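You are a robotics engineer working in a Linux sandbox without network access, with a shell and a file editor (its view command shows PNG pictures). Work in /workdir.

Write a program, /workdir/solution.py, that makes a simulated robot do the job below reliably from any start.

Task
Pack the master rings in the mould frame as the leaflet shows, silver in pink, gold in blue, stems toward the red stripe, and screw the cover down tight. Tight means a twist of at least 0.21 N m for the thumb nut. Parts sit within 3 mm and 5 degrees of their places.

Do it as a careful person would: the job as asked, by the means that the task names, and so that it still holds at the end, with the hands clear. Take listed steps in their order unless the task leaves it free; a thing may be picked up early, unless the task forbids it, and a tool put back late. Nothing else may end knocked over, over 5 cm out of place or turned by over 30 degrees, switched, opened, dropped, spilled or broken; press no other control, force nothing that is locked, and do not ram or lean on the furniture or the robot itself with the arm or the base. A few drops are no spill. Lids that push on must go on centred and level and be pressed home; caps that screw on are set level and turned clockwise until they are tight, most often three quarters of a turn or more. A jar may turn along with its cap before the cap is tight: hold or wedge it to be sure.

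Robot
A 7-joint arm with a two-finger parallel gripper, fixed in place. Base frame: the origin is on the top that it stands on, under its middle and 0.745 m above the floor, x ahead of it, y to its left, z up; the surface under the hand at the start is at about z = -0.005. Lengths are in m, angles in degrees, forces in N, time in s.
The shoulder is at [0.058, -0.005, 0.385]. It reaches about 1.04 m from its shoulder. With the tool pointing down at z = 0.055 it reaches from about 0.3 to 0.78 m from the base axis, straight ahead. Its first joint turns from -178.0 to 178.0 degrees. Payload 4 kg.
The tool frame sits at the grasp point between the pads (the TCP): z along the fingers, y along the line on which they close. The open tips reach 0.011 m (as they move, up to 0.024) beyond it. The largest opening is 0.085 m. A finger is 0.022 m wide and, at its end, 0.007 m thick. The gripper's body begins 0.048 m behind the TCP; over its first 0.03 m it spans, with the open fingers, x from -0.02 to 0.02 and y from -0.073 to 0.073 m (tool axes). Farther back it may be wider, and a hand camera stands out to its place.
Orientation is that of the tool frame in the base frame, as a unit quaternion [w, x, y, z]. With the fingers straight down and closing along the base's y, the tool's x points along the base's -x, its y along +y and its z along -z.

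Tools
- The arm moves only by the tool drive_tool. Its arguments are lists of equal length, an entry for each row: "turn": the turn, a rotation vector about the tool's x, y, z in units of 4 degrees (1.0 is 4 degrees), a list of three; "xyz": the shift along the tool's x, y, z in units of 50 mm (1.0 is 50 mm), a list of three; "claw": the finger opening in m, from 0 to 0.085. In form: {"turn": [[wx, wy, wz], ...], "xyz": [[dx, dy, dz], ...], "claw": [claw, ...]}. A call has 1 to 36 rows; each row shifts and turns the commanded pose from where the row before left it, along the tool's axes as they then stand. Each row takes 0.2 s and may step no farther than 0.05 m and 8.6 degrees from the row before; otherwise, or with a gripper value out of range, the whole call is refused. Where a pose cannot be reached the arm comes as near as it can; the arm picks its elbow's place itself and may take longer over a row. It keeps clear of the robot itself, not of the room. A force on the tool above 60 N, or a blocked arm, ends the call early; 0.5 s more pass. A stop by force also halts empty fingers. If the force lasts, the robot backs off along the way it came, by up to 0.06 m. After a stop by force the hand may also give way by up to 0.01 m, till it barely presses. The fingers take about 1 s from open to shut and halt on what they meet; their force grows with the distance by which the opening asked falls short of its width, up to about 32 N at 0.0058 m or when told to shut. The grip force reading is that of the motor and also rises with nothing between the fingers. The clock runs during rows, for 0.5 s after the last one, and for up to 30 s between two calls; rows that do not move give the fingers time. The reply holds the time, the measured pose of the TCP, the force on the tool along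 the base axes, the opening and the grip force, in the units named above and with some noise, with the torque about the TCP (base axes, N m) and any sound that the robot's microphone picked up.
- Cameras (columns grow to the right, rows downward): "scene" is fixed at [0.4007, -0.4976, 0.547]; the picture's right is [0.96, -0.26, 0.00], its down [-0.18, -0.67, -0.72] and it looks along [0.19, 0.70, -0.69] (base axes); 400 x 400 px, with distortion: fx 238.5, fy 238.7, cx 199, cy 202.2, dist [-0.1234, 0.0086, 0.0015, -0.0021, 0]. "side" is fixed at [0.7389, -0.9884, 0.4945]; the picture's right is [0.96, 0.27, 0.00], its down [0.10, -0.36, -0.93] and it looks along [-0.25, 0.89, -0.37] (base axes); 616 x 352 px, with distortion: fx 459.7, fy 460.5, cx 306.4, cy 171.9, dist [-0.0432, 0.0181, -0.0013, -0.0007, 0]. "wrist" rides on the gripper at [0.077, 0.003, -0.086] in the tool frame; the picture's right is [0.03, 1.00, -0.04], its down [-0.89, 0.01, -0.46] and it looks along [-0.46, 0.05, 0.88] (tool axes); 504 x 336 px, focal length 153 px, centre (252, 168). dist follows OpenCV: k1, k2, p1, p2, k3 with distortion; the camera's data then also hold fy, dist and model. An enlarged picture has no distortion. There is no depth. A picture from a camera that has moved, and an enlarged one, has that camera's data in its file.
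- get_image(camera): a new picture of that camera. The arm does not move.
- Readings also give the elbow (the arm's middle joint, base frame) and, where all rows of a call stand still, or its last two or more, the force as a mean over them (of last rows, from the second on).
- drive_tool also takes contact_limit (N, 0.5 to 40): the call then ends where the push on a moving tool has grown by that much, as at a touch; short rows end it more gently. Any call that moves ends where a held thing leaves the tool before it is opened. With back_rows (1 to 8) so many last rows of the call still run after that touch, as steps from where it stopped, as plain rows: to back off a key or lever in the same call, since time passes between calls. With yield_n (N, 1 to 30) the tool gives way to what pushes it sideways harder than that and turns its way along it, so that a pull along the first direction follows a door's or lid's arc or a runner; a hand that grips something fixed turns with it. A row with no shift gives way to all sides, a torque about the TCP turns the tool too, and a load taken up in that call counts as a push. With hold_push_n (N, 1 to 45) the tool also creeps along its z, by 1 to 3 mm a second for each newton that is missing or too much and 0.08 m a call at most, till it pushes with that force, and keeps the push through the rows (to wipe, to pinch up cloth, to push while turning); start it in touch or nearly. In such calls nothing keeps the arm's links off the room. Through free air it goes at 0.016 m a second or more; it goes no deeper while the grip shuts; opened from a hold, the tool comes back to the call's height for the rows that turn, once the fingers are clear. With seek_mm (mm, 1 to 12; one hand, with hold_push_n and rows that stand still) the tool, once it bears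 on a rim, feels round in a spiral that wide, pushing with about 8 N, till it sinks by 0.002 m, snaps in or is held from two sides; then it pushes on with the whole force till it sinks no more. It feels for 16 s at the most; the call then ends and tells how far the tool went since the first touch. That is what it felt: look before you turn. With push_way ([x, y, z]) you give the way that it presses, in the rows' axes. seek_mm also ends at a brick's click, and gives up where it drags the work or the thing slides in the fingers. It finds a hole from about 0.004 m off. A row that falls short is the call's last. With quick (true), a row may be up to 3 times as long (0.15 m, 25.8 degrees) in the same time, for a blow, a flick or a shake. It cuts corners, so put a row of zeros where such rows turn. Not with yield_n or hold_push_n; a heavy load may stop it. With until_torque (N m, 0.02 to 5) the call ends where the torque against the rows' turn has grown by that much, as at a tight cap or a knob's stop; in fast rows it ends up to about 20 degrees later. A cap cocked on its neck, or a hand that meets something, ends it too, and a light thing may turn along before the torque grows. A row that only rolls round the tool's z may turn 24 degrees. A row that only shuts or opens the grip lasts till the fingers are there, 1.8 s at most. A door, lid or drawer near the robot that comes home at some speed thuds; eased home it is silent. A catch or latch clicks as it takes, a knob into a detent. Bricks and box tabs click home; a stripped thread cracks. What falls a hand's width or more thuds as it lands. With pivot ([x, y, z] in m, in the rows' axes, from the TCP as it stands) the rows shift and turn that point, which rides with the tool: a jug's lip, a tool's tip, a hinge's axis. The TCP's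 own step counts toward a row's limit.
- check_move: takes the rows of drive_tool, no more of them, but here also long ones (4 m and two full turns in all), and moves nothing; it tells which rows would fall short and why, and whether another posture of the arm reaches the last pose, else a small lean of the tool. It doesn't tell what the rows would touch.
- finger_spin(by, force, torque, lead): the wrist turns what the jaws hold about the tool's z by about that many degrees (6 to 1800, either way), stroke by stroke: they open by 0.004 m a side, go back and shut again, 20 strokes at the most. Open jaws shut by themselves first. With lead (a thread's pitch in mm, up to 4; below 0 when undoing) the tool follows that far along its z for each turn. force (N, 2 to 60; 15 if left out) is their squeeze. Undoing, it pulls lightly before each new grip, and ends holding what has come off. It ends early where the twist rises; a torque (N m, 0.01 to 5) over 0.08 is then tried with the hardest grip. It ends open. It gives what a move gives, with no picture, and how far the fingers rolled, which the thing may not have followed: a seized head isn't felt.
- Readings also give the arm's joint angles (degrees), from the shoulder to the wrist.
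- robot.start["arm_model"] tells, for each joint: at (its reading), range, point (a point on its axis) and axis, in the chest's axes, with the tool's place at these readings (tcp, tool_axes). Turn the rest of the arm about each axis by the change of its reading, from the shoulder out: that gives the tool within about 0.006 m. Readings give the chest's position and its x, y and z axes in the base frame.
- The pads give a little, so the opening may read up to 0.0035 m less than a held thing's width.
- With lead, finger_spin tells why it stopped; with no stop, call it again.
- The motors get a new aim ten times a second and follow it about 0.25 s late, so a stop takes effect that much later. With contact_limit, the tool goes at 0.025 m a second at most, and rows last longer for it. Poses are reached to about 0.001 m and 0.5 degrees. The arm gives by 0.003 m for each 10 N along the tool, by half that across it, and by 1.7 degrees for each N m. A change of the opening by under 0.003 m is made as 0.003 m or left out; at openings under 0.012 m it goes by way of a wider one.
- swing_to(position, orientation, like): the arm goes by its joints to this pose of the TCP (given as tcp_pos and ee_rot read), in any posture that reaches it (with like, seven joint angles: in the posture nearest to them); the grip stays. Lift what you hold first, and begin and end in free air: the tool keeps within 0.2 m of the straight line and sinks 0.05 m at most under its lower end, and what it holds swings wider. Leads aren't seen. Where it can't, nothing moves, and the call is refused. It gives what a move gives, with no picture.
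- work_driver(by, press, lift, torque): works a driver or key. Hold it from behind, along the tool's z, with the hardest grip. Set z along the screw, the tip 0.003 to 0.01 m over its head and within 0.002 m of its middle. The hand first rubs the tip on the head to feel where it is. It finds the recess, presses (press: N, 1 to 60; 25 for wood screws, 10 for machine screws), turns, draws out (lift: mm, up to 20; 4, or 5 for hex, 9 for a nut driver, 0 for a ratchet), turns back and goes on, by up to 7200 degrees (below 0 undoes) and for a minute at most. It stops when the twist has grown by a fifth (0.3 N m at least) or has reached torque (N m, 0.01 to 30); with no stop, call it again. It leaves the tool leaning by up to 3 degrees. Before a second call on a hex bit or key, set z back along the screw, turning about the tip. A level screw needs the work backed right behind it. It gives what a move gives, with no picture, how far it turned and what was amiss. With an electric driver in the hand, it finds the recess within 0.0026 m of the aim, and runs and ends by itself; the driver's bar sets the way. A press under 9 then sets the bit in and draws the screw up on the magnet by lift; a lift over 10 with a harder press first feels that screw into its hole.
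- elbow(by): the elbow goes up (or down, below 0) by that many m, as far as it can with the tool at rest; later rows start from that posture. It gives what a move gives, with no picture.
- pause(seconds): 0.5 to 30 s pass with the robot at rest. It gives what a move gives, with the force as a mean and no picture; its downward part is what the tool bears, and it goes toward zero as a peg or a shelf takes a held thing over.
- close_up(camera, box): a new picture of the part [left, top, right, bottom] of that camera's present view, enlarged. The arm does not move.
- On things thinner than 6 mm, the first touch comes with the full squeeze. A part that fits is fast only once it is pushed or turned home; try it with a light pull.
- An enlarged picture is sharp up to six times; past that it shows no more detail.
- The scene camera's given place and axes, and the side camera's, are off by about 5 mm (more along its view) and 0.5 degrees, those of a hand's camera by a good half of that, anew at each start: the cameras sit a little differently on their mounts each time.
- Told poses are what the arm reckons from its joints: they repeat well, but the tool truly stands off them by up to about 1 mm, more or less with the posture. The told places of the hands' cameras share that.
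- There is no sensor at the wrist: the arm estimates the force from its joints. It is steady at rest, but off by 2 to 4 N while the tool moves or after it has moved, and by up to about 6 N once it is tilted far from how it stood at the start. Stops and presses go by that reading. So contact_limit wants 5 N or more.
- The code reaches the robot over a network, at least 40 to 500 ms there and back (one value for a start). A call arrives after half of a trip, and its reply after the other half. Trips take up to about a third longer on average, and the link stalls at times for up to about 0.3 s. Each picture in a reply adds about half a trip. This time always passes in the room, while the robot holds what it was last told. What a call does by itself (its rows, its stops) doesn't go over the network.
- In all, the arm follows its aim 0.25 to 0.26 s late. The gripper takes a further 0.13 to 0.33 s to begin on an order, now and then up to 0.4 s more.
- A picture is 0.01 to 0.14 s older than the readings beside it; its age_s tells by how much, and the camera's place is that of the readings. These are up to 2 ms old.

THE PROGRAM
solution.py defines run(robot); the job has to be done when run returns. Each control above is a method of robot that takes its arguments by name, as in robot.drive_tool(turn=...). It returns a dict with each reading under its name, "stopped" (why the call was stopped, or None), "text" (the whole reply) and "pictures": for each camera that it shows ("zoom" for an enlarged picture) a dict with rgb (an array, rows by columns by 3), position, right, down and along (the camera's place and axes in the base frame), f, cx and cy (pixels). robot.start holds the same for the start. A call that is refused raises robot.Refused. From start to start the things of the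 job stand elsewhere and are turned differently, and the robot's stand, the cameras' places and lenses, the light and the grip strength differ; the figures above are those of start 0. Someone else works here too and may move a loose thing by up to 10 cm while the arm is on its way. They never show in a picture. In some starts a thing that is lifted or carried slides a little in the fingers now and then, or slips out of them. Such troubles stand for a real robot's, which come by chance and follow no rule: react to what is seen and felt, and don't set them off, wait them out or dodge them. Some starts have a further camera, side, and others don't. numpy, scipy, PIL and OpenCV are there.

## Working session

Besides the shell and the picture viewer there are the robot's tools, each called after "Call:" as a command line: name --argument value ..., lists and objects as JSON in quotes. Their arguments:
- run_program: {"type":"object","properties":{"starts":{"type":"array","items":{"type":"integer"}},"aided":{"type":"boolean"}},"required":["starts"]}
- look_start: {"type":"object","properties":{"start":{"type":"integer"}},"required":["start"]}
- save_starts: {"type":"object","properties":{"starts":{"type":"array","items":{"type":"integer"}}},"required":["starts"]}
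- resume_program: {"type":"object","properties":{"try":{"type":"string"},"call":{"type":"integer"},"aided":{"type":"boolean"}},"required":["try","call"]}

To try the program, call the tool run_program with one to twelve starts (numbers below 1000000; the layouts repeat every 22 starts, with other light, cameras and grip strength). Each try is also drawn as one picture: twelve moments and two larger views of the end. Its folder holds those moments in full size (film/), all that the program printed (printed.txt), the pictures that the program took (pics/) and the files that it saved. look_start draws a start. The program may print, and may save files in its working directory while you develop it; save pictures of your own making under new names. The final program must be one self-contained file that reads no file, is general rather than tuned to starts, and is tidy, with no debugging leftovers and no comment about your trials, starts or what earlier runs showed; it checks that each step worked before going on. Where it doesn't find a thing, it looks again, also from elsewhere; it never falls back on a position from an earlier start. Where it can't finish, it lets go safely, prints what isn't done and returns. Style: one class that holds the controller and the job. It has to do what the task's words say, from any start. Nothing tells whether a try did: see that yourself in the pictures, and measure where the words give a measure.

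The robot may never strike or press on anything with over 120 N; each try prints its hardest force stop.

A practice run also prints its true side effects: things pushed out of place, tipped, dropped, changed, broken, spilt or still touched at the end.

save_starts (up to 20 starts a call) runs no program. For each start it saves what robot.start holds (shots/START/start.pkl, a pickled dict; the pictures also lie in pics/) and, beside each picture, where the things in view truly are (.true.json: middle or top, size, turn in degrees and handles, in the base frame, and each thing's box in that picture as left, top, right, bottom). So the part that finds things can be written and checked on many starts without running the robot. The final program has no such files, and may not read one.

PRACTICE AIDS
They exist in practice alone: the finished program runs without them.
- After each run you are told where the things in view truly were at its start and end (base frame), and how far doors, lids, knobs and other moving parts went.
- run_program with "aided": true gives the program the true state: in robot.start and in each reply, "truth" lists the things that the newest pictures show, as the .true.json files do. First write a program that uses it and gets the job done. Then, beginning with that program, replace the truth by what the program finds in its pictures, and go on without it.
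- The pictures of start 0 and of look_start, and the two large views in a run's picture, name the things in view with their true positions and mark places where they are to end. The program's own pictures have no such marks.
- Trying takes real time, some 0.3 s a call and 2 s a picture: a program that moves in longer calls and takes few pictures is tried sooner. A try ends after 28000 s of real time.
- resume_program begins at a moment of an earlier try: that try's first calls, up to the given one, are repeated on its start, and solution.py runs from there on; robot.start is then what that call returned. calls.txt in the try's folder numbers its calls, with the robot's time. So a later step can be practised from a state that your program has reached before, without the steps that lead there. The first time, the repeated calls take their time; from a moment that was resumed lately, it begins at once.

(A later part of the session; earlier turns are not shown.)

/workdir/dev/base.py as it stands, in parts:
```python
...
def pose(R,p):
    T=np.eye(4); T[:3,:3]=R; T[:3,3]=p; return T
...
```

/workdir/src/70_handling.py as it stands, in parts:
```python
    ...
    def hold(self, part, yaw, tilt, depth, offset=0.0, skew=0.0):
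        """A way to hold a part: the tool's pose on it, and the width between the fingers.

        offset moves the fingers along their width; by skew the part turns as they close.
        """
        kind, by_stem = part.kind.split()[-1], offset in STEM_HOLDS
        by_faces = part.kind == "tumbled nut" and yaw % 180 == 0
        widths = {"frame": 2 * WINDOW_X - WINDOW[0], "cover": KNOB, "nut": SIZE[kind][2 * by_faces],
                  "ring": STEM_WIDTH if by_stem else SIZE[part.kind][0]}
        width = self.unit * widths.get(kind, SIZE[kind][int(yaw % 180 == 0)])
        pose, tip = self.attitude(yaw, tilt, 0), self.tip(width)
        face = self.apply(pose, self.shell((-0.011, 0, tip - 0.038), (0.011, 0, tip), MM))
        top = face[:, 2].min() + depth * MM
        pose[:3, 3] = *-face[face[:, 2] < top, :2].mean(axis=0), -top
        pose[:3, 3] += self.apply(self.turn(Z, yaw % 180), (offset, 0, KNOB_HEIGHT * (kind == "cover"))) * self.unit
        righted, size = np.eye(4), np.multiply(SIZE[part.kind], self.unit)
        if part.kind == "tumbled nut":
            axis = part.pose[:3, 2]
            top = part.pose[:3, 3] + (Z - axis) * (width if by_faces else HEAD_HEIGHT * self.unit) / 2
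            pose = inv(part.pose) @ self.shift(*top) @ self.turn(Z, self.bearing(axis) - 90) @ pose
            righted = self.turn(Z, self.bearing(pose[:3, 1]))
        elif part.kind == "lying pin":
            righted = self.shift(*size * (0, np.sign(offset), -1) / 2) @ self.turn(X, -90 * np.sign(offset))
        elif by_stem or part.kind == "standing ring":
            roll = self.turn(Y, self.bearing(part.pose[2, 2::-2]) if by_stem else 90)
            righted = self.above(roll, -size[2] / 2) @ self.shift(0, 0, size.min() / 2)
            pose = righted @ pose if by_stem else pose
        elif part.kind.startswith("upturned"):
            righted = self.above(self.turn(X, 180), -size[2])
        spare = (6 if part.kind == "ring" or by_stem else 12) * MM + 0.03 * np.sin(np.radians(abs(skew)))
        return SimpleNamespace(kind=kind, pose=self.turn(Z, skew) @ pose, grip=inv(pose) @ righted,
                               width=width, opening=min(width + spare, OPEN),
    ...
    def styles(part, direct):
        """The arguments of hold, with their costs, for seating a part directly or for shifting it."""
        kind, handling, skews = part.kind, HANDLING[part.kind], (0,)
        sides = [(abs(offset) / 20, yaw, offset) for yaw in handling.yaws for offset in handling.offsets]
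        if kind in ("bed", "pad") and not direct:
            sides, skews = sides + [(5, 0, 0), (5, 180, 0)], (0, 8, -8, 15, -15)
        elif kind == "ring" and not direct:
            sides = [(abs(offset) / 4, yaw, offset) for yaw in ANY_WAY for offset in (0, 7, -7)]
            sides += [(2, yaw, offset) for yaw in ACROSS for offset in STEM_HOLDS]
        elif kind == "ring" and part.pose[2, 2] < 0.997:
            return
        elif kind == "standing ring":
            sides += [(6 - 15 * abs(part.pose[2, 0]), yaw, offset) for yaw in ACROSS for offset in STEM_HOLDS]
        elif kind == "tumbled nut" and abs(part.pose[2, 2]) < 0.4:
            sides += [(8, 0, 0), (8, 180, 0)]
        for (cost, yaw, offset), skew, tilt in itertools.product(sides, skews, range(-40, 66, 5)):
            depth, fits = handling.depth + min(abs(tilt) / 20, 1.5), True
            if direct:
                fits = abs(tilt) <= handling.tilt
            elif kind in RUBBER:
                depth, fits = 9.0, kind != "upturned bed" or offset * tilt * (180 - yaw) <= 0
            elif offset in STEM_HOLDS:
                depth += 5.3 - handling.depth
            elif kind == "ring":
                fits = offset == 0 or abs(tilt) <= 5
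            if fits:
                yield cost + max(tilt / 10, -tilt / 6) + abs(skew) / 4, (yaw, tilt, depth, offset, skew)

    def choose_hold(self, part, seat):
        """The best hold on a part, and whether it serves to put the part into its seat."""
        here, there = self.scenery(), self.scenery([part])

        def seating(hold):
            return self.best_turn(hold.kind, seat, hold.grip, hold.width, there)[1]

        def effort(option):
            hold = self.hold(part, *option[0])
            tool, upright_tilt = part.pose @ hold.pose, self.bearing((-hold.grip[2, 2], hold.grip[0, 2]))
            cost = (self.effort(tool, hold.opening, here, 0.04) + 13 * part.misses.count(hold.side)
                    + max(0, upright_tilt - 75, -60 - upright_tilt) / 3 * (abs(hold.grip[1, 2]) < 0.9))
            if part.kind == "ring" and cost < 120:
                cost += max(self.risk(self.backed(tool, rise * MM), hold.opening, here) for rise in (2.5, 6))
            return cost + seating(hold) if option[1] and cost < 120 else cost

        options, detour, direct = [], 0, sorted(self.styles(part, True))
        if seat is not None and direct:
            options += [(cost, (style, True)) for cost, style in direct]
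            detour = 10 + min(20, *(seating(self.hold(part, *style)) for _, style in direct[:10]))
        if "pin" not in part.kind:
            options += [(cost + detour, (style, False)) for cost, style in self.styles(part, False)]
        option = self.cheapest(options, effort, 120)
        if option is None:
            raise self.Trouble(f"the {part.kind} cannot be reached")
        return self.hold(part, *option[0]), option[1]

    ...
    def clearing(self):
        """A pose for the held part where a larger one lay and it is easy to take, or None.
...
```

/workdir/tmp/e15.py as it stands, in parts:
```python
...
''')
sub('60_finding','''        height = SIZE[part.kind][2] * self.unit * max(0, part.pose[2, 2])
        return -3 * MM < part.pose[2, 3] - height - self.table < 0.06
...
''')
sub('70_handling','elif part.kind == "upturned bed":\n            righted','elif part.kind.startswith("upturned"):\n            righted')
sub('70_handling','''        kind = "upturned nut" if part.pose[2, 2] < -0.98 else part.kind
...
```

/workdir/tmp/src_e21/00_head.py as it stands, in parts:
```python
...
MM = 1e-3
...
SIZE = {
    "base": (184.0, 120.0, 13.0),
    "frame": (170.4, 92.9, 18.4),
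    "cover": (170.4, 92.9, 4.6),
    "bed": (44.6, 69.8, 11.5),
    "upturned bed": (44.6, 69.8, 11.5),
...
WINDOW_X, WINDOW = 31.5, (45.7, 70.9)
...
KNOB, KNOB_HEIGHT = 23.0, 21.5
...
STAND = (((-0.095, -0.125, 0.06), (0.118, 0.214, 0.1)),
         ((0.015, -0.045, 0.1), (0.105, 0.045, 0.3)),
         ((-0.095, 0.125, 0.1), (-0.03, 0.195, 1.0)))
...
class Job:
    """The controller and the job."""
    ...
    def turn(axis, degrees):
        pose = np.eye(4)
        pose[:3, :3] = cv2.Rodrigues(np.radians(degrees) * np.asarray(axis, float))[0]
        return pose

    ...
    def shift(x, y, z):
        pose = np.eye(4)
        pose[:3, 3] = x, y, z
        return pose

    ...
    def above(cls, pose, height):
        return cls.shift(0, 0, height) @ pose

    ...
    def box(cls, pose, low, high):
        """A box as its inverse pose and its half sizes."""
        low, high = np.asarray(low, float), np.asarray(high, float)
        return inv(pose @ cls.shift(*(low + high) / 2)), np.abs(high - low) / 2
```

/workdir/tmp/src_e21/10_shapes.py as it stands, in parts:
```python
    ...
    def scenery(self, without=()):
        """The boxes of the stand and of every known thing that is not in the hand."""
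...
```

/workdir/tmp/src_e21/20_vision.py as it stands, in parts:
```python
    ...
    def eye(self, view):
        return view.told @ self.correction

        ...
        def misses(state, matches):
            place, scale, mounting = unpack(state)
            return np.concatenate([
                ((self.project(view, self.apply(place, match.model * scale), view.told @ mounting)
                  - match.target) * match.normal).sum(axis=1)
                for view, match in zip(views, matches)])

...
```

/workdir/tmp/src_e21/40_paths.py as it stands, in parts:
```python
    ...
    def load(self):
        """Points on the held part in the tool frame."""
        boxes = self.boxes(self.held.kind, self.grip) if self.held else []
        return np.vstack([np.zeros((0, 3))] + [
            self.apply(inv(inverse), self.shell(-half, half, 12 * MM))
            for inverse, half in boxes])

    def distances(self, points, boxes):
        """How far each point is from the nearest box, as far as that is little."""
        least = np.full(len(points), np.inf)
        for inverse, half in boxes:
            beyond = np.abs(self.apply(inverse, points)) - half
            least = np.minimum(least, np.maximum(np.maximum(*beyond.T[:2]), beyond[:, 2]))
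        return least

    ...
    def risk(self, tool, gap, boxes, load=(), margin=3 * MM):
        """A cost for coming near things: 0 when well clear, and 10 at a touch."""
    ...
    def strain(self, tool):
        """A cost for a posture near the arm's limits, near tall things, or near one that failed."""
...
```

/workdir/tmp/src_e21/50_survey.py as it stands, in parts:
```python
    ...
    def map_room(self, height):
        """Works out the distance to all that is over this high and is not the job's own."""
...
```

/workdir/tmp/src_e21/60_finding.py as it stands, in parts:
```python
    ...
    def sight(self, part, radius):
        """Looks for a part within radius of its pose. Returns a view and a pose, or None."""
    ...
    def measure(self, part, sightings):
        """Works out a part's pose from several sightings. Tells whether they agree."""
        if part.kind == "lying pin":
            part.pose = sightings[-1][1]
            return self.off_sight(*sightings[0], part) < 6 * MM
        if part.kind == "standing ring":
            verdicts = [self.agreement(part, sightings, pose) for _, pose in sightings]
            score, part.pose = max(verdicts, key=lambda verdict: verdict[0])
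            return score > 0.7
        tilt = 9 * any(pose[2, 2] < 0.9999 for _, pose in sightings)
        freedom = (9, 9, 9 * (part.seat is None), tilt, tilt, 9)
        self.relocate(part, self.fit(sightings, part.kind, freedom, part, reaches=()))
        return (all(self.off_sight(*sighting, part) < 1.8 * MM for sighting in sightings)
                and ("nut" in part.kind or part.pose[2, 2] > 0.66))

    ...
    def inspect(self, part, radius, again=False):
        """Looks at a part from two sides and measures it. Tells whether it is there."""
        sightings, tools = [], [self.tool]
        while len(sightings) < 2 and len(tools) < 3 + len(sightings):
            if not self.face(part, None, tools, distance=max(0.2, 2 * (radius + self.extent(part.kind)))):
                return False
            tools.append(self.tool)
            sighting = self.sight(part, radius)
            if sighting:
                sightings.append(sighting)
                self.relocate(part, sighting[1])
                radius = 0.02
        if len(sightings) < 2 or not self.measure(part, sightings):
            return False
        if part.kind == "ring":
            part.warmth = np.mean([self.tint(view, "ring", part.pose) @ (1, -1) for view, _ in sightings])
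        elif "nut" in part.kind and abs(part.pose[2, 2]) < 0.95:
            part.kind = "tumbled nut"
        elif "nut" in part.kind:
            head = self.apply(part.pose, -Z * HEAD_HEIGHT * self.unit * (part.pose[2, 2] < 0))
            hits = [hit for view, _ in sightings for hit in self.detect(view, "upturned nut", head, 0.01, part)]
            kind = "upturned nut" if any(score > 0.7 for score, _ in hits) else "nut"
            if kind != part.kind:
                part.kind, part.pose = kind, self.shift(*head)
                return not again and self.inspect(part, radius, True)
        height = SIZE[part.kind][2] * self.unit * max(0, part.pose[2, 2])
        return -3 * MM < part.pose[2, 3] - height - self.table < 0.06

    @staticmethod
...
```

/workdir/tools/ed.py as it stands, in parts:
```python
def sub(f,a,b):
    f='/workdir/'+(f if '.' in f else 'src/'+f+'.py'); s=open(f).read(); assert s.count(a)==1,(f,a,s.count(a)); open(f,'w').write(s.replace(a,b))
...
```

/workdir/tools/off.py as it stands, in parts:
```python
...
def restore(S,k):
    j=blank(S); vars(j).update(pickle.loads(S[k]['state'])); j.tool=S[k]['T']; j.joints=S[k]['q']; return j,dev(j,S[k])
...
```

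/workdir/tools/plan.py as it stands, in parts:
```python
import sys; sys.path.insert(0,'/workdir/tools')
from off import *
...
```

```bash
cd /workdir && cat > tmp/e.py <<'E'
import sys; sys.path.insert(0,'/workdir/tools')
from ed import *
sub('60_finding','("nut" in part.kind or part.pose[2, 2] > 0.66)','(part.kind != "ring" or part.pose[2, 2] > 0.66)')
sub('60_finding','''        height = SIZE[part.kind][2] * self.unit * max(0, part.pose[2, 2])
        return -3 * MM < part.pose[2, 3] - height - self.table < 0.06
''','''        return self.plausible(part)

    def plausible(self, part):
        """Whether a part is neither up in the air nor sunk into something."""
        top = part.pose[None, :3, 3]
        foot = top - Z * SIZE[part.kind][2] * self.unit * max(0, part.pose[2, 2])
        if part.kind in ("frame", "cover") and self.distances(top, self.scenery([part]))[0] < -MM:
            return False
        stand = [self.box(np.eye(4), *STAND[0])]
        return -3 * MM < foot[0, 2] - self.table < 0.06 or abs(self.distances(foot, stand)[0]) < 4 * MM
''')
sub('70_handling','''        by_faces = part.kind == "tumbled nut" and yaw % 180 == 0
        widths = {"frame": 2 * WINDOW_X - WINDOW[0], "cover": KNOB, "nut": SIZE[kind][2 * by_faces],
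''','''        by_ends = part.kind in ("tumbled nut", "lying pin") and yaw % 180 == 0
        widths = {"frame": 2 * WINDOW_X - WINDOW[0], "cover": KNOB,
''')
sub('70_handling','SIZE[kind][int(yaw % 180 == 0)])','SIZE[kind][int(yaw % 180 == 0) + by_ends])')
sub('70_handling','width if by_faces else','width if by_ends else')
sub('70_handling','''            righted = self.shift(*size * (0, np.sign(offset), -1) / 2) @ self.turn(X, -90 * np.sign(offset))
''','''            end = np.copysign(1, offset)
            righted = self.shift(*size * (0, end, -1) / 2) @ self.turn(X, -90 * end)
''')
sub('70_handling','''        elif kind == "standing ring":
            sides +=''','''        elif kind == "lying pin" and not direct:
            sides, skews = [(0, 0, 0), (0, 180, 0)], (0, 12, -12)
        elif kind == "standing ring":
            sides +=''')
sub('70_handling','if "pin" not in part.kind:','if part.kind != "pin":')
E
python tmp/e.py; cat tools/plan.py | head -30; grep -n "def distances" -A12 src/40_paths.py
```

```text
import sys; sys.path.insert(0,'/workdir/tools')
from off import *
S0=pickle.load(open('/workdir/data/S0.pkl','rb'))[:1]
Job.debug=lambda *a: None
def world(n):
    if n>43:
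        import re
        run=sorted(glob.glob(f'/workdir/runs/*_start{n}'))[0]; P=pickle.load(open(run+'/states.pkl','rb')); j=Job(SimpleNamespace(start=P['start']))
        k=int(re.search(r'#(\d+) .*install',open(run+'/log.txt').read())[1]); vars(j).update(pickle.loads(P['states'][k])); j.heights=P['heights']; j.map_room(.03); return j,None
    T=pickle.load(open(f'/workdir/data/truth{n}.pkl','rb')); j=blank(S0)
    b=next(t for t in T if t['name']==NAME['base']); j.unit=b['size'][0]/184; j.table=b['centre'][2]-b['size'][2]/2
    kinds={v:k for k,v in NAME.items()}; H=np.full(CELLS[:2],-1.0); G=j.grid()
    H[np.linalg.norm(G,axis=2)>1.15]=0
    for t in T:
        k=kinds.get(t['name']); top=t['centre'][2]+t['size'][2]/2
        if k:
            top-={'base':STUD_HEIGHT,'cover':KNOB_HEIGHT}.get(k,0)*j.unit
            j.parts.append(j.new_part(k,j.shift(*txy(t),top)@j.turn(Z,t['yaw'])))
        else:
            h=np.array(t['size'])/2; B=j.box(j.shift(*t['centre'])@j.turn(Z,t['yaw']),-h,h); m=j.footprint([B])<=0.002; H[m]=top
            if t['name']=='leaflet': H[m]=np.minimum(top,(j.apply(B[0],np.c_[G[m],H[m]])[:,1]+h[1])*2.2)
    j.base=j.every('base')[0]; j.base.seat=np.eye(4); j.heights=H
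    for part in j.every("ring") + j.every("pad"):
        x, y, height = np.divide(SIZE[part.kind], (2, 2, 1)) * j.unit
        j.rests.append(j.box(part.pose, (-x, -y, j.table - part.pose[2, 3]), (x, y, -height)))
    j.map_room(0.03); return j,T
SEATS=[('pin',(0,PIN_Y,31.2)),('pin',(0,-PIN_Y,31.2)),('frame',(0,0,18.4)),('bed',(-WINDOW_X,0,11.5)),('bed',(WINDOW_X,0,11.5)),('ring',(-WINDOW_X,RECESS_Y,11.5)),('ring',(WINDOW_X,RECESS_Y,11.5)),('pad',(-WINDOW_X,0,18.1)),('pad',(WINDOW_X,0,18.1)),('cover',(0,0,23)),('nut',(STUD_X,0,46.5)),('nut',(-STUD_X,0,46.5))]
def desc(j,h): return f"t{np.degrees(np.arcsin(h.pose[2,0])):.0f}"
if __name__=='__main__':
  for n in map(int,sys.argv[1:]):
40:    def distances(self, points, boxes):
41-        """How far each point is from the nearest box, as far as that is little."""
42-        least = np.full(len(points), np.inf)
43-        for inverse, half in boxes:
44-            beyond = np.abs(self.apply(inverse, points)) - half
45-            least = np.minimum(least, np.maximum(np.maximum(*beyond.T[:2]), beyond[:, 2]))
46-        return least
47-
48-    def room(self, points):
49-        """How far each point is from the tall things in the room."""
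50-        return ndimage.map_coordinates(self.field, ((points - CORNER) / CELL - 0.5).T, order=1,
51-                                       mode="nearest")
52-
```

```bash
cd /workdir && grep -c "def plausible" src/60_finding.py; export OMP_NUM_THREADS=1; cat > tmp/t.py <<'E'
import sys; sys.path.insert(0,'/workdir/tools')
from off import *
for run,ks,kind in (('069_start107',(108,109),'lying pin'),('069_start105',(288,289),'bed'),('069_start94',(366,367),'nut'),('066_start105',(389,390),'tumbled nut'),('066_start107',(192,194),'standing ring')):
    S=pickle.load(open(f'/workdir/runs/{run}/shots.pkl','rb')); ss=[]
    for k in ks:
        j,v=restore(S,k); j.look=lambda *a:v; part=[p for p in j.parts if p.fallen][0]; ss.append(j.sight(part,.05))
    j.heights=S[0]['heights']; j.map_room(.03); del S
    print(run,part.kind,j.measure(part,ss),j.plausible(part),part.pose[:3,3])
    seat=j.shift(*np.multiply(j.steps[0][2],j.unit))
    for _ in range(3):
        t=time.time()
        try: h,d=j.choose_hold(part,seat)
        except Job.Trouble as e: print('  ',e); break
        tool=part.pose@h.pose; print('  ',h.side,d,f'w{h.width*1e3:.1f}',tool[:3,2],'risk',round(j.risk(tool,h.opening,j.scenery()),1),'strain',round(j.strain(tool),1),f'{time.time()-t:.0f}s'); part.misses.append(h.side)
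        if not d:
            old=part.kind; part.kind=h.kind; j.held,j.grip,j.width,j.gap,j.tool=part,h.grip,h.width,h.width,j.above(tool,.035); c=j.clearing(); print('      ->',c is not None and (c[:3,3],c[:3,2])); j.held=None; part.kind=old
E
python tmp/t.py
```

```text
1
069_start107 lying pin True True [0.523 0.439 0.003]
   (0, 0) False w39.1 [ 0.047  0.073 -0.996] risk 0.0 strain 0.0 4s
      -> False
   (0, 0) False w39.1 [ 0.047  0.073 -0.996] risk 0.0 strain 0.0 5s
      -> False
   (0, 0) False w39.1 [ 0.047  0.073 -0.996] risk 0.0 strain 0.0 5s
      -> False
069_start105 bed True True [0.398 0.126 0.03 ]
   (90, 0) False w45.7 [ 0.174 -0.213 -0.961] risk 0.0 strain 0.0 2s
      -> (array([0.276, 0.291, 0.006]), array([0., 0., 1.]))
   (90, -8) False w45.7 [ 0.067 -0.136 -0.988] risk 0.0 strain 1.2 3s
      -> (array([0.276, 0.291, 0.006]), array([0., 0., 1.]))
   (90, 8) False w45.7 [ 0.208  0.113 -0.972] risk 0.0 strain 2.5 3s
      -> (array([0.276, 0.291, 0.006]), array([0., 0., 1.]))
069_start94 nut True True [0.113 0.151 0.114]
   (90, 0) True w27.2 [-0.299 -0.299 -0.906] risk 0.0 strain 0.0 1s
   (105, 0) True w27.2 [-0.171 -0.296 -0.94 ] risk 0.4 strain 0.5 1s
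   (75, 0) True w27.2 [-0.366 -0.211 -0.906] risk 0.3 strain 0.0 1s
066_start105 tumbled nut True True [0.615 0.362 0.01 ]
   (90, -6) False w28.9 [ 0.082  0.245 -0.966] risk 0.0 strain 0.0 0s
      -> (array([0.276, 0.291, 0.014]), array([ 0.766, -0.   ,  0.643]))
   (90, 5) False w28.9 [ 0.244  0.726 -0.643] risk 10.1 strain 0.0 0s
      -> (array([0.276, 0.291, 0.008]), array([0., 0., 1.]))
   (90, -6) False w28.9 [ 0.082  0.245 -0.966] risk 0.0 strain 0.0 0s
      -> (array([0.276, 0.291, 0.014]), array([ 0.766, -0.   ,  0.643]))
066_start107 standing ring True True [0.434 0.415 0.021]
   stem False w2.6 [ 0.05   0.076 -0.996] risk 0.4 strain 0.0 0s
      -> (array([0.277, 0.198, 0.002]), array([0., 0., 1.]))
   stem False w2.6 [ 0.05   0.076 -0.996] risk 0.4 strain 0.0 1s
      -> (array([0.277, 0.198, 0.002]), array([0., 0., 1.]))
   stem False w2.6 [ 0.05   0.076 -0.996] risk 0.4 strain 0.0 1s
      -> (array([0.277, 0.198, 0.002]), array([0., 0., 1.]))
```

```bash
cd /workdir && wc -l src/*.py && cat src/70_handling.py
```

```text
   209 src/00_head.py
   154 src/10_shapes.py
   360 src/20_vision.py
   147 src/30_motion.py
   142 src/40_paths.py
   137 src/50_survey.py
   298 src/60_finding.py
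   379 src/70_handling.py
   159 src/80_job.py
     3 src/99_run.py
  1988 total

    # ------------------------------------------------------------ handling

    def hold(self, part, yaw, tilt, depth, offset=0.0, skew=0.0):
        """A way to hold a part: the tool's pose on it, and the width between the fingers.

        offset moves the fingers along their width; by skew the part turns as they close.
        """
        kind, by_stem = part.kind.split()[-1], offset in STEM_HOLDS
        by_ends = part.kind in ("tumbled nut", "lying pin") and yaw % 180 == 0
        widths = {"frame": 2 * WINDOW_X - WINDOW[0], "cover": KNOB,
                  "ring": STEM_WIDTH if by_stem else SIZE[part.kind][0]}
        width = self.unit * widths.get(kind, SIZE[kind][int(yaw % 180 == 0) + by_ends])
        pose, tip = self.attitude(yaw, tilt, 0), self.tip(width)
        face = self.apply(pose, self.shell((-0.011, 0, tip - 0.038), (0.011, 0, tip), MM))
        top = face[:, 2].min() + depth * MM
        pose[:3, 3] = *-face[face[:, 2] < top, :2].mean(axis=0), -top
        pose[:3, 3] += self.apply(self.turn(Z, yaw % 180), (offset, 0, KNOB_HEIGHT * (kind == "cover"))) * self.unit
        righted, size = np.eye(4), np.multiply(SIZE[part.kind], self.unit)
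        if part.kind == "tumbled nut":
            axis = part.pose[:3, 2]
            top = part.pose[:3, 3] + (Z - axis) * (width if by_ends else HEAD_HEIGHT * self.unit) / 2
            pose = inv(part.pose) @ self.shift(*top) @ self.turn(Z, self.bearing(axis) - 90) @ pose
            righted = self.turn(Z, self.bearing(pose[:3, 1]))
        elif part.kind == "lying pin":
            end = np.copysign(1, offset)
            righted = self.shift(*size * (0, end, -1) / 2) @ self.turn(X, -90 * end)
        elif by_stem or part.kind == "standing ring":
            roll = self.turn(Y, self.bearing(part.pose[2, 2::-2]) if by_stem else 90)
            righted = self.above(roll, -size[2] / 2) @ self.shift(0, 0, size.min() / 2)
            pose = righted @ pose if by_stem else pose
        elif part.kind.startswith("upturned"):
            righted = self.above(self.turn(X, 180), -size[2])
        spare = (6 if part.kind == "ring" or by_stem else 12) * MM + 0.03 * np.sin(np.radians(abs(skew)))
        return SimpleNamespace(kind=kind, pose=self.turn(Z, skew) @ pose, grip=inv(pose) @ righted,
                               width=width, opening=min(width + spare, OPEN),
                               depth=depth * MM, side="stem" if by_stem else (yaw % 180, offset))

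    @staticmethod
    def slack(kind):
        """How far the fingers open to let go. Wider round a ring, they would wedge in the frame."""
        return (1.8 if kind == "ring" else 4.5) * MM

    def effort(self, tool, gap, boxes, rise):
        """A cost for working at a pose and coming down to it from a height."""
        cost = self.strain(tool)
        if np.isfinite(cost):
            cost = max(cost, self.strain(self.above(tool, rise))) + self.risk(tool, gap, boxes)
        return cost

    def best_turn(self, kind, seat, grip, width, boxes):
        """Of the ways round that a part may take its seat, the easiest, and its cost."""
        def tool(turn):
            return self.above(self.base.pose @ turn, ENTRY[kind][1] * self.unit) @ inv(grip)

        def twist(turn):
            outward = self.wrist(tool(turn))
            return (1 - outward @ tool(turn)[:3, 0] / norm(outward)) / 2

        def effort(turn):
            return self.effort(tool(turn), width + self.slack(kind), boxes, 0.06)

        best = self.cheapest([(twist(turn), turn) for turn in self.turns(kind, seat)], effort)
        return best, np.inf if best is None else effort(best)

    @staticmethod
    def styles(part, direct):
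        """The arguments of hold, with their costs, for seating a part directly or for shifting it."""
        kind, handling, skews = part.kind, HANDLING[part.kind], (0,)
        sides = [(abs(offset) / 20, yaw, offset) for yaw in handling.yaws for offset in handling.offsets]
        if kind in ("bed", "pad") and not direct:
            sides, skews = sides + [(5, 0, 0), (5, 180, 0)], (0, 8, -8, 15, -15)
        elif kind == "ring" and not direct:
            sides = [(abs(offset) / 4, yaw, offset) for yaw in ANY_WAY for offset in (0, 7, -7)]
            sides += [(2, yaw, offset) for yaw in ACROSS for offset in STEM_HOLDS]
        elif kind == "ring" and part.pose[2, 2] < 0.997:
            return
        elif kind == "lying pin" and not direct:
            sides, skews = [(0, 0, 0), (0, 180, 0)], (0, 12, -12)
        elif kind == "standing ring":
            sides += [(6 - 15 * abs(part.pose[2, 0]), yaw, offset) for yaw in ACROSS for offset in STEM_HOLDS]
        elif kind == "tumbled nut" and abs(part.pose[2, 2]) < 0.4:
            sides += [(8, 0, 0), (8, 180, 0)]
        for (cost, yaw, offset), skew, tilt in itertools.product(sides, skews, range(-40, 66, 5)):
            depth, fits = handling.depth + min(abs(tilt) / 20, 1.5), True
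            if direct:
                fits = abs(tilt) <= handling.tilt
            elif kind in RUBBER:
                depth, fits = 9.0, kind != "upturned bed" or offset * tilt * (180 - yaw) <= 0
            elif offset in STEM_HOLDS:
                depth += 5.3 - handling.depth
            elif kind == "ring":
                fits = offset == 0 or abs(tilt) <= 5
            if fits:
                yield cost + max(tilt / 10, -tilt / 6) + abs(skew) / 4, (yaw, tilt, depth, offset, skew)

    def choose_hold(self, part, seat):
        """The best hold on a part, and whether it serves to put the part into its seat."""
        here, there = self.scenery(), self.scenery([part])

        def seating(hold):
            return self.best_turn(hold.kind, seat, hold.grip, hold.width, there)[1]

        def effort(option):
            hold = self.hold(part, *option[0])
            tool, upright_tilt = part.pose @ hold.pose, self.bearing((-hold.grip[2, 2], hold.grip[0, 2]))
            cost = (self.effort(tool, hold.opening, here, 0.04) + 13 * part.misses.count(hold.side)
                    + max(0, upright_tilt - 75, -60 - upright_tilt) / 3 * (abs(hold.grip[1, 2]) < 0.9))
            if part.kind == "ring" and cost < 120:
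                cost += max(self.risk(self.backed(tool, rise * MM), hold.opening, here) for rise in (2.5, 6))
            return cost + seating(hold) if option[1] and cost < 120 else cost

        options, detour, direct = [], 0, sorted(self.styles(part, True))
        if seat is not None and direct:
            options += [(cost, (style, True)) for cost, style in direct]
            detour = 10 + min(20, *(seating(self.hold(part, *style)) for _, style in direct[:10]))
        if part.kind != "pin":
            options += [(cost + detour, (style, False)) for cost, style in self.styles(part, False)]
        option = self.cheapest(options, effort, 120)
        if option is None:
            raise self.Trouble(f"the {part.kind} cannot be reached")
        return self.hold(part, *option[0]), option[1]

    def close_in(self, part, hover):
        """Comes to a tool pose given in a part's frame, measuring the part on the way.

        Views in the hand's last attitude come first, since they share the arm's errors.
        A plate in the hand may hide the mould from near by; then the far view has to do.
        """
        expected, tool, near = part.pose, part.pose @ hover, None
        far = (self.face(part, [tool], [tool], distance=0.13 + self.extent(part.kind))
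               and self.sight(part, 0.015))
        if far:
            self.relocate(part, far[1])
            near = self.try_travel(part.pose @ hover) and self.sight(part, 0.015)
        if near and self.measure(part, [far, near]):
            self.relocate(part, self.fit([near], part.kind, (1, 1, 0, 0, 0, 0.2), part, pose=part.pose))
        elif near or not far or self.held is None or self.held.kind not in ("frame", "cover"):
            self.relocate(part, expected)
            if not self.inspect(part, 0.015):
                self.relocate(part, expected)
                raise self.Trouble(f"the {part.kind} is not where it was")
        distance, angle = self.difference(expected, part.pose)
        if distance > 8 * MM or angle > (14 if part.fallen else 9):
            raise self.Trouble(f"the {part.kind} has moved")
        distance, angle = self.difference(self.tool, part.pose @ hover)
        if distance > 6 * MM or angle > 6:
            self.travel(part.pose @ hover)

    def pick(self, part, hold, direct):
        """Takes a part and lifts it clear.

        A ring leaves little room for error: the fingers feel for its top, or for what it lies on.
        """
        hover = inv(part.pose) @ self.backed(part.pose @ hold.pose, hold.depth + 0.022)
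        self.set_claw(max(NARROW, hold.opening))
        self.close_in(part, hover)
        if part.kind == "ring" and direct:
            part.pose = self.above(part.pose, np.clip(self.probe(part.pose), -2 * MM, 2 * MM))
            self.travel(part.pose @ hover)
        self.set_claw(hold.opening)
        tool = part.pose @ hold.pose
        beyond = 2 * MM * (part.kind == "ring" and not direct or hold.side == "stem")
        self.settle(self.backed(tool, hold.depth + 2 * MM), 0.4 * MM)
        part.misses.append(hold.side)
        touched = self.feel(self.backed(tool, -beyond), 1.5 * MM if beyond else 3 * MM)
        if self.difference(self.tool, tool)[0] > 2 * MM + beyond:
            raise self.Trouble(f"the fingers do not get round the {part.kind}")
        if (part.kind in SUNK and not (touched or beyond or self.lies_on(part, self.base))
                and self.difference(self.tool, tool)[0] > 0.4 * MM):
            self.settle(tool, 0.25 * MM)
        self.set_claw(hold.width - 3.5 * MM if part.kind in RUBBER else 0)
        if abs(self.gap - hold.width) > min(4 * MM, hold.width / 2) or not self.squeezing():
            raise self.Trouble(f"the fingers missed the {part.kind}")
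        part.kind, part.fallen = hold.kind, False
        part.pose = part.origin = tool @ hold.grip
        self.held, self.grip, self.width = part, hold.grip.copy(), hold.width
        self.grip[::2, 3] = (inv(self.tool) @ part.pose)[::2, 3]
        for x in {"frame": (-50, -25, 0, 25, 50), "bed": (0,)}.get(part.kind, ()):
            self.vacated.append(self.apply(part.pose, X * x * self.unit)[:2])
        self.lift(0.035)
        part.misses = []

    def check_grip(self):
        """Measures how the held part sits in the fingers.

        One view cannot tell a shift from a slide down, and the latter is far likelier.
        A pin that is seen from its side shows too little.
        """
        part, kind = self.held, self.held.kind
        eye = (inv(self.grip) @ self.mount)[:3, 3]
        if kind == "pin" and eye[2] < norm(eye) / 2:
            return
        model = f"held {kind}" if kind in ("pin", "ring") else kind
        points = self.apply(self.tool, self.load())
        view = self.look(np.vstack([points + 8 * MM, points - 8 * MM, points - 0.012 * Z]))
        tool = self.tool_in(view)
        pinch = self.apply(tool, Z * (self.tip(self.gap) - HANDLING[kind].depth * MM / 2))
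        pinch = self.shift(*pinch) @ self.attitude(self.bearing(tool[:3, 1]) + 90, 0, 0)
        freedom = (0.25, 0.4, 1.5, 0.3, 1.5, 0.3 if kind in ROUND else 1)
        known = tool @ self.grip

        def fitted(slide):
            slid = pinch @ self.motion((slide[0], 0, slide[1], 0, slide[2], 0)) @ inv(pinch) @ known
            return self.fit([(view, slid)], model, freedom, part, (6, 4, 3, 2), pivot=pinch)

        slides = [(np.abs(slide) @ (0.04, 0.01, 0.006) + 0.08 * any(slide), slide) for slide in SLIDES]
        slide = self.cheapest(slides, lambda slide: 1 - self.likeness(view, model, fitted(slide), part), 0.5)
        if slide is not None:
            pose = fitted(slide)
            self.grip = inv(tool) @ self.above(pose, min(0, known[2, 3] - pose[2, 3]))

    def release(self):
        """Lets the held part go where it is, and lifts the fingers clear."""
        part, self.held = self.held, None
        part.pose = self.tool @ self.grip
        self.set_claw(max(NARROW, max(self.gap, self.width - 0.3 * MM) + self.slack(part.kind)))
        self.lift(0.035)

    def place(self, seat):
        """Puts the held part into its seat, which is given in the base's frame."""
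        part, kind = self.held, self.held.kind
        host = self.every("frame")[0] if kind in SUNK else self.base
        entry, release = np.multiply(ENTRY[kind], self.unit)
        self.check_grip()
        seat, _ = self.best_turn(kind, seat, self.grip, self.width, self.scenery())
        if seat is None:
            raise self.Trouble(f"the seat of the {kind} is out of reach")
        self.close_in(host, self.above(inv(host.seat) @ seat, entry + 0.015) @ inv(self.grip))
        for distance, direction in NUDGES:
            self.check_grip()
            tool = self.base.pose @ seat @ inv(self.grip)
            tool[:3, 3] += self.turn(Z, self.bearing(tool[:3, 1]) + direction)[:3, 1] * distance * MM
            self.settle(self.above(tool, entry + 1.5 * MM))
            touched = self.feel(self.above(tool, -5 * MM), 2 * MM)
            if touched and -3.5 * MM < self.tool[2, 3] - tool[2, 3] < release:
                self.release()
                part.pose = self.base.pose @ seat
                return
            self.move(self.above(tool, entry + 6 * MM), 5 * MM)
        raise self.Trouble(f"the {kind} does not go in")

    def centre(self, ring, seat):
        """Pushes a ring that leans half in its recess to the middle, by closing in on its seat."""
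        boxes = self.scenery([ring])
        options = [(abs(tilt) / 5, self.base.pose @ seat @ self.hold(ring, yaw, tilt, 0.5).pose)
                   for yaw in ACROSS for tilt in range(-15, 16, 5)]
        tool = self.cheapest(options, lambda tool: self.effort(self.above(tool, 0.01), 0.04, boxes, 0.04))
        if tool is None:
            return
        self.set_claw(42 * self.unit)
        self.travel(self.above(tool, 0.04))
        self.settle(self.above(tool, 0.016))
        for opening in (27, 23):
            self.feel(tool)
            self.lift(MM)
            self.set_claw(opening * self.unit)
        self.set_claw(26 * self.unit)
        self.lift(0.035)

    def clearing(self):
        """A pose for the held part where a larger one lay and it is easy to take, or None.

        If the hand cannot turn it right way up, it is stood on edge so that it tips that way,
        or else laid upside down where there is room for a flatter hold.
        """
        kind, boxes, options = self.held.kind, self.scenery(), []
        load = self.apply(inv(self.grip), self.load())
        leans = TIPPINGS if self.grip[2, 2] > -0.8 and kind in TOPPLED else (0,)
        hinge = self.grip[int(abs(self.grip[1, 2]) < 0.9), :3]
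        for spot, yaw, lean in itertools.product(self.vacated, ANY_WAY, leans):
            pose = self.shift(*spot, 0) @ self.turn(Z, yaw) @ self.turn(hinge, lean)
            pose[2, 3] = self.table - self.apply(pose, load)[:, 2].min()
            points = self.apply(pose, load)
            space = min(self.distances(points, boxes).min(), self.room(points).min())
            options.append((self.difference(self.tool @ self.grip, pose)[1] / 180
                            + min((lean / 30) ** 2, 14) + 30 * max(0, 1 - space / 0.025) ** 2, pose))

        def effort(pose):
            cost = self.effort(self.above(pose, 3 * MM) @ inv(self.grip), self.gap + 6 * MM, boxes, 0.05)
            again = self.hold(self.held, 90, 55 * (pose[2, 2] < -0.9), HANDLING[kind].depth)
            return cost if cost > 30 else cost + min(
                self.effort(self.resting(pose, kind, 0) @ turn @ again.pose, again.opening, boxes, 0.05)
                for turn in (np.eye(4), self.turn(Z, 180)))

        return self.cheapest(options, effort, 30)

    def resting(self, pose, kind, floor):
        """Where a part lies flat under a pose, on something that is floor mm high."""
        height = self.table + (floor + SIZE[kind][2]) * self.unit
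        return self.shift(*pose[:2, 3], height) @ self.turn(Z, self.bearing(pose[:3, 0]))

    def set_aside(self):
        """Puts the held part down on a free spot, or else where it was taken from."""
        part, pose = self.held, self.clearing()
        pose = part.origin if pose is None else pose
        tool = pose @ inv(self.grip)
        self.travel(self.above(tool, 0.04))
        self.settle(self.above(tool, 0.015))
        lowest = self.apply(tool, self.skin(self.gap)[0])[:, 2].min()
        self.feel(self.above(tool, max(0.5 * MM, self.table + MM - lowest)), 3 * MM)
        self.release()
        part.pose, part.fallen = pose, pose[2, 2] < 0.99

    # ------------------------------------------------------------ screwing

    def stroke_plan(self, nut):
        """The holds, STROKE_STEP apart, of the longest clear stroke on a nut."""
        boxes, best = self.scenery([nut]), []
        home = self.above(nut.pose, -self.thread_left(nut))
        heading = self.bearing(nut.pose[:3, 3] - SHOULDER) - self.bearing(nut.pose[:3, 0])
        for tilt in (0, -8, 8, -15, 15):
            run = []
            for yaw in np.arange(132, -133, -STROKE_STEP):
                hold = self.hold(nut, heading + yaw, tilt, HANDLING["nut"].depth)
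                clear = self.effort(home @ hold.pose, hold.opening, boxes, 0.04) < 2.5
                run = run + [hold] if clear else []
                best = max(best, run, key=len)
            if len(best) > 9:
                break
        if len(best) < 7:
            raise self.Trouble("there is no room to turn the nut")
        return best

    def thread_left(self, nut):
        """How far a nut is above the cover."""
        return nut.pose[2, 3] - SIZE["nut"][2] * self.unit - self.every("cover")[0].pose[2, 3]

    def stroke(self, nut, holds, first=0, stop=None, sense=1):
        """Turns a nut through a range of holds. Returns whether it resisted, and its twist.

        The reading drifts while the arm moves, so the twist is how far it falls on letting go.
        """
        def nearest():
            return np.argmin([self.difference(self.tool, pose)[1] for pose in level])

        level = [nut.pose @ hold.pose for hold in holds]
        lead = sense * PITCH * self.unit * STROKE_STEP / 360
        sinks = np.minimum(lead * (np.arange(len(holds)) - first), max(0, self.thread_left(nut)))
        start, *poses = [self.above(pose, -sink) for pose, sink in zip(level, sinks)][first:stop]
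        self.follow(level[nearest():first:-2] + [start] * 2, quick=True)
        self.set_claw(0)
        resisted = self.follow([self.tool @ inv(start) @ pose for pose in poses],
                               until_torque=1.7 * TIGHT if sense > 0 and stop is None else 1.0)
        if abs(self.gap - holds[0].width) > 4 * MM:
            raise self.Trouble("the fingers have come off the nut")
        loaded = self.reply["moment"][2]
        self.set_claw(holds[0].width + 8 * MM)
        nut.pose = self.above(nut.pose, -sinks[nearest()])
        return bool(resisted), loaded - self.reply["moment"][2]

    def straddle(self, nut, hold):
        """Brings the open fingers down beside a nut on its stud."""
        self.set_claw(hold.opening)
        self.close_in(nut, self.above(hold.pose, 0.03))
        self.settle(self.above(nut.pose @ hold.pose, hold.depth + 2 * MM), 0.3 * MM)
        self.feel(nut.pose @ hold.pose, 3 * MM)

    def tighten(self, nut):
        """Screws a nut down. Tells whether it has twice held more than the twist that is asked."""
        holds, tight = self.stroke_plan(nut), False
        self.straddle(nut, holds[0])
        for _ in range(8 + int(3000 / STROKE_STEP / (len(holds) - 1))):
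            if self.stroke(nut, holds)[0] or self.thread_left(nut) < 0.1 * MM:
                twists = [self.stroke(nut, holds, first, first + 2)[1] for first in range(6)]
                tight = sorted(twists)[-2] > 1.15 * TIGHT
            if tight:
                break
        self.lift(0.035)
        return tight

    def unscrew(self, nut):
        """Turns a nut back till it is off the thread."""
        holds = self.stroke_plan(nut)[::-1]
        self.straddle(nut, holds[0])
        for _ in range(4 + int(3000 / STROKE_STEP / (len(holds) - 1))):
            if self.thread_left(nut) < (NUT_TRAVEL + PITCH) * self.unit:
                self.stroke(nut, holds, sense=-1)
        self.lift(0.035)
```

```bash
cd /workdir && cat src/80_job.py src/99_run.py; cat tmp/t.py
```

```text
    # ------------------------------------------------------------- the job

    def find_again(self, part):
        """Looks for a part nearby and then everywhere. Tells whether it was found."""
        def found(kind, pose, radius):
            part.kind, there = kind, False
            self.relocate(part, pose)
            try:
                there = self.inspect(part, radius)
            finally:
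                if not there:
                    part.kind = known[0]
                    self.relocate(part, known[1])
            return there

        known = part.kind, part.pose
        kinds = TOPPLED.get(part.kind.split()[-1], (part.kind,)) * (part.seat is None)
        ways = [(kind, self.resting(part.pose, kind, floor)) for floor in (0, 14, 30) for kind in kinds]
        if part.fallen:
            ways = ways + [known] + [(part.kind, part.origin)] * (part.kind == "pin")
        elif found(*known, 0.02) or found(*known, 0.13):
            return True
        else:
            ways, part.fallen = [known] + ways, part.seat is None
        trials = [(*way, radius) for radius in (0.05, 0.14) for way in ways]
        # Straight edges may pass for a standing ring, so that is tried last.
        if any(found(*trial) for trial in sorted(trials, key=lambda trial: trial[0] == "standing ring")):
            return True
        if self.held:
            self.set_aside()
        for roll in (0, 25):
            _, views = self.survey(roll)
            for kind, level in [(kind, pose[2, 3]) for kind, pose in ways[:3]]:
                poses = self.candidates(kind, views, level)[:4]
                if any(found(kind, self.above(pose, level - pose[2, 3]), 0.03) for pose in poses):
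                    return True
        return False

    def fetch(self, part, seat):
        """Gets a part into the hand in a way that suits its seat."""
        if part.kind == "nut" and seat is not None and self.at_seat(part, seat, 4 * MM, 0):
            self.unscrew(part)
        for other in self.every("nut"):
            if (other.seat is None and self.lies_on(other, part, 8 * MM)
                    and other.pose[2, 3] > part.pose[2, 3] + 8 * MM and self.find_again(other)):
                self.fetch(other, None)
        for _ in range(1 if seat is None else 3):
            hold, direct = self.choose_hold(part, seat)
            self.pick(part, hold, direct)
            if direct:
                return
            self.set_aside()
            if part.fallen and not self.find_again(part):
                break
        if seat is not None:
            raise self.Trouble(f"the {part.kind} cannot be taken the right way")

    def at_seat(self, part, seat, distance, angle):
        """Whether a part is over or in its seat, within a distance and an angle."""
        step = inv(self.nearest_turn(part.kind, self.base.pose @ seat, part.pose)) @ part.pose
        return (part.kind in STOCK and norm(step[:2, 3]) < distance
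                and (part.kind in ROUND or abs(self.bearing(step[:3, 0])) < angle))

    def confirm(self, part, seat):
        """Checks that a part sits in its seat. Parts in the frame are pressed home for that."""
        if part.kind in SUNK:
            frame, goal = self.every("frame")[0], self.base.pose @ seat
            spots = (-4,) if part.kind == "ring" else (20, -20)
            heights = [self.probe(goal @ self.shift(0, y * self.unit, 0), True) for y in spots]
            sighting = self.face(frame, distance=0.17) and self.sight(frame, 0.015)
            if not sighting:
                if self.find_again(self.base):
                    self.probe(frame.pose, True)
                raise self.Trouble("the frame is not where it was")
            view, pose = sighting
            self.relocate(frame, pose)
            part.pose = self.fit([(view, self.base.pose @ seat)], part.kind, (1, 1, 0, 0, 0, 1.5), part)
            seated = (-2 * MM < min(heights) and max(heights) < SEATED + 0.4 * MM
                      and self.likeness(view, part.kind, part.pose, part) > 0.5)
        else:
            seated = (self.inspect(part, 0.01)
                      and abs(part.pose[2, 3] - (self.base.pose @ seat)[2, 3]) < 2 * MM
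                      and (self.at_seat(part, seat, 1.5 * MM, 4) or self.find_again(self.base)))
        if not seated or not self.at_seat(part, seat, 2.5 * MM, 4):
            raise self.Trouble(f"the {part.kind} does not sit in its place")
        measured = inv(self.base.pose) @ part.pose
        part.seat = measured if part.kind in SUNK else self.nearest_turn(part.kind, seat, measured)
        part.pose, part.fallen = self.base.pose @ part.seat, False

    def withdraw(self):
        """Frees the fingers of what they are not meant to hold, and lifts them."""
        if self.held is None:
            self.set_claw(max(NARROW, self.claw, self.gap + 5 * MM * self.squeezing()))
        self.lift(np.clip(self.table + 0.12 - self.tool[2, 3], 0, 0.06))

    def install(self, part, seat):
        """Brings a part to its seat, trying again after mishaps."""
        trouble, confirmations, self.unreached = None, 0, []
        entrance = self.above(seat, NUT_TRAVEL * self.unit * (part.kind == "nut"))
        for attempt in range(ATTEMPTS):
            try:
                if attempt:
                    self.withdraw()
                    if self.held and (self.held is not part or attempt % 2 == 0):
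                        self.set_aside()
                    if not (self.find_again(self.base) and (self.held or self.find_again(part))):
                        break
                leaning = part.kind == "ring" and not self.held and abs(part.pose[2, 0]) > 0.25
                if leaning and attempt % 3 == 1 and self.at_seat(part, seat, 0.01, 30):
                    self.centre(part, seat)
                    continue
                if self.held or confirmations == 2 or not self.at_seat(part, seat, 4 * MM, 8):
                    confirmations = 0
                    if self.held is None:
                        self.fetch(part, entrance)
                    self.place(entrance)
                firm = part.kind != "nut" or self.tighten(part)
                confirmations += 1
                self.confirm(part, seat)
                if not firm:
                    self.faults.append("a nut is down but does not show the full twist")
                return
            except self.Trouble as error:
                trouble = error
        raise trouble

    def assemble(self):
        self.take_stock()
        while self.steps:
            kind, colour, position = self.steps[0]
            part = next(part for part in self.every(kind) if part.seat is None and part.colour == colour)
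            seat = self.shift(*np.multiply(position, self.unit))
            if kind == "ring":
                bed = min(self.every("bed"), key=lambda bed: self.difference(bed.seat, seat)[0])
                seat = bed.seat @ self.shift(0, RECESS_Y * self.unit, 0)
            self.install(part, seat)
            self.steps.pop(0)

    def retire(self):
        """Puts down what the hand holds, and takes the hand clear."""
        for _ in range(3):
            try:
                self.withdraw()
                if self.held is None:
                    return
                self.set_aside()
            except (self.Trouble, self.robot.Refused) as error:
                print(f"While letting go: {error}.")

    def run(self):
        try:
            self.assemble()
        except (self.Trouble, self.robot.Refused) as error:
            names = [f"{colour or ''} {kind}".strip() for kind, colour, _ in self.steps]
            self.faults += [str(error), f"not in place: {', '.join(names)}"]
        self.retire()
        print(f"Not done: {'; '.join(self.faults)}." if self.faults
              else "The mould is packed, and both nuts are tight.")

def run(robot):
    Job(robot).run()
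import sys; sys.path.insert(0,'/workdir/tools')
from off import *
for run,ks,kind in (('069_start107',(108,109),'lying pin'),('069_start105',(288,289),'bed'),('069_start94',(366,367),'nut'),('066_start105',(389,390),'tumbled nut'),('066_start107',(192,194),'standing ring')):
    S=pickle.load(open(f'/workdir/runs/{run}/shots.pkl','rb')); ss=[]
    for k in ks:
        j,v=restore(S,k); j.look=lambda *a:v; part=[p for p in j.parts if p.fallen][0]; ss.append(j.sight(part,.05))
    j.heights=S[0]['heights']; j.map_room(.03); del S
    print(run,part.kind,j.measure(part,ss),j.plausible(part),part.pose[:3,3])
    seat=j.shift(*np.multiply(j.steps[0][2],j.unit))
    for _ in range(3):
        t=time.time()
        try: h,d=j.choose_hold(part,seat)
        except Job.Trouble as e: print('  ',e); break
        tool=part.pose@h.pose; print('  ',h.side,d,f'w{h.width*1e3:.1f}',tool[:3,2],'risk',round(j.risk(tool,h.opening,j.scenery()),1),'strain',round(j.strain(tool),1),f'{time.time()-t:.0f}s'); part.misses.append(h.side)
        if not d:
            old=part.kind; part.kind=h.kind; j.held,j.grip,j.width,j.gap,j.tool=part,h.grip,h.width,h.width,j.above(tool,.035); c=j.clearing(); print('      ->',c is not None and (c[:3,3],c[:3,2])); j.held=None; part.kind=old
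```

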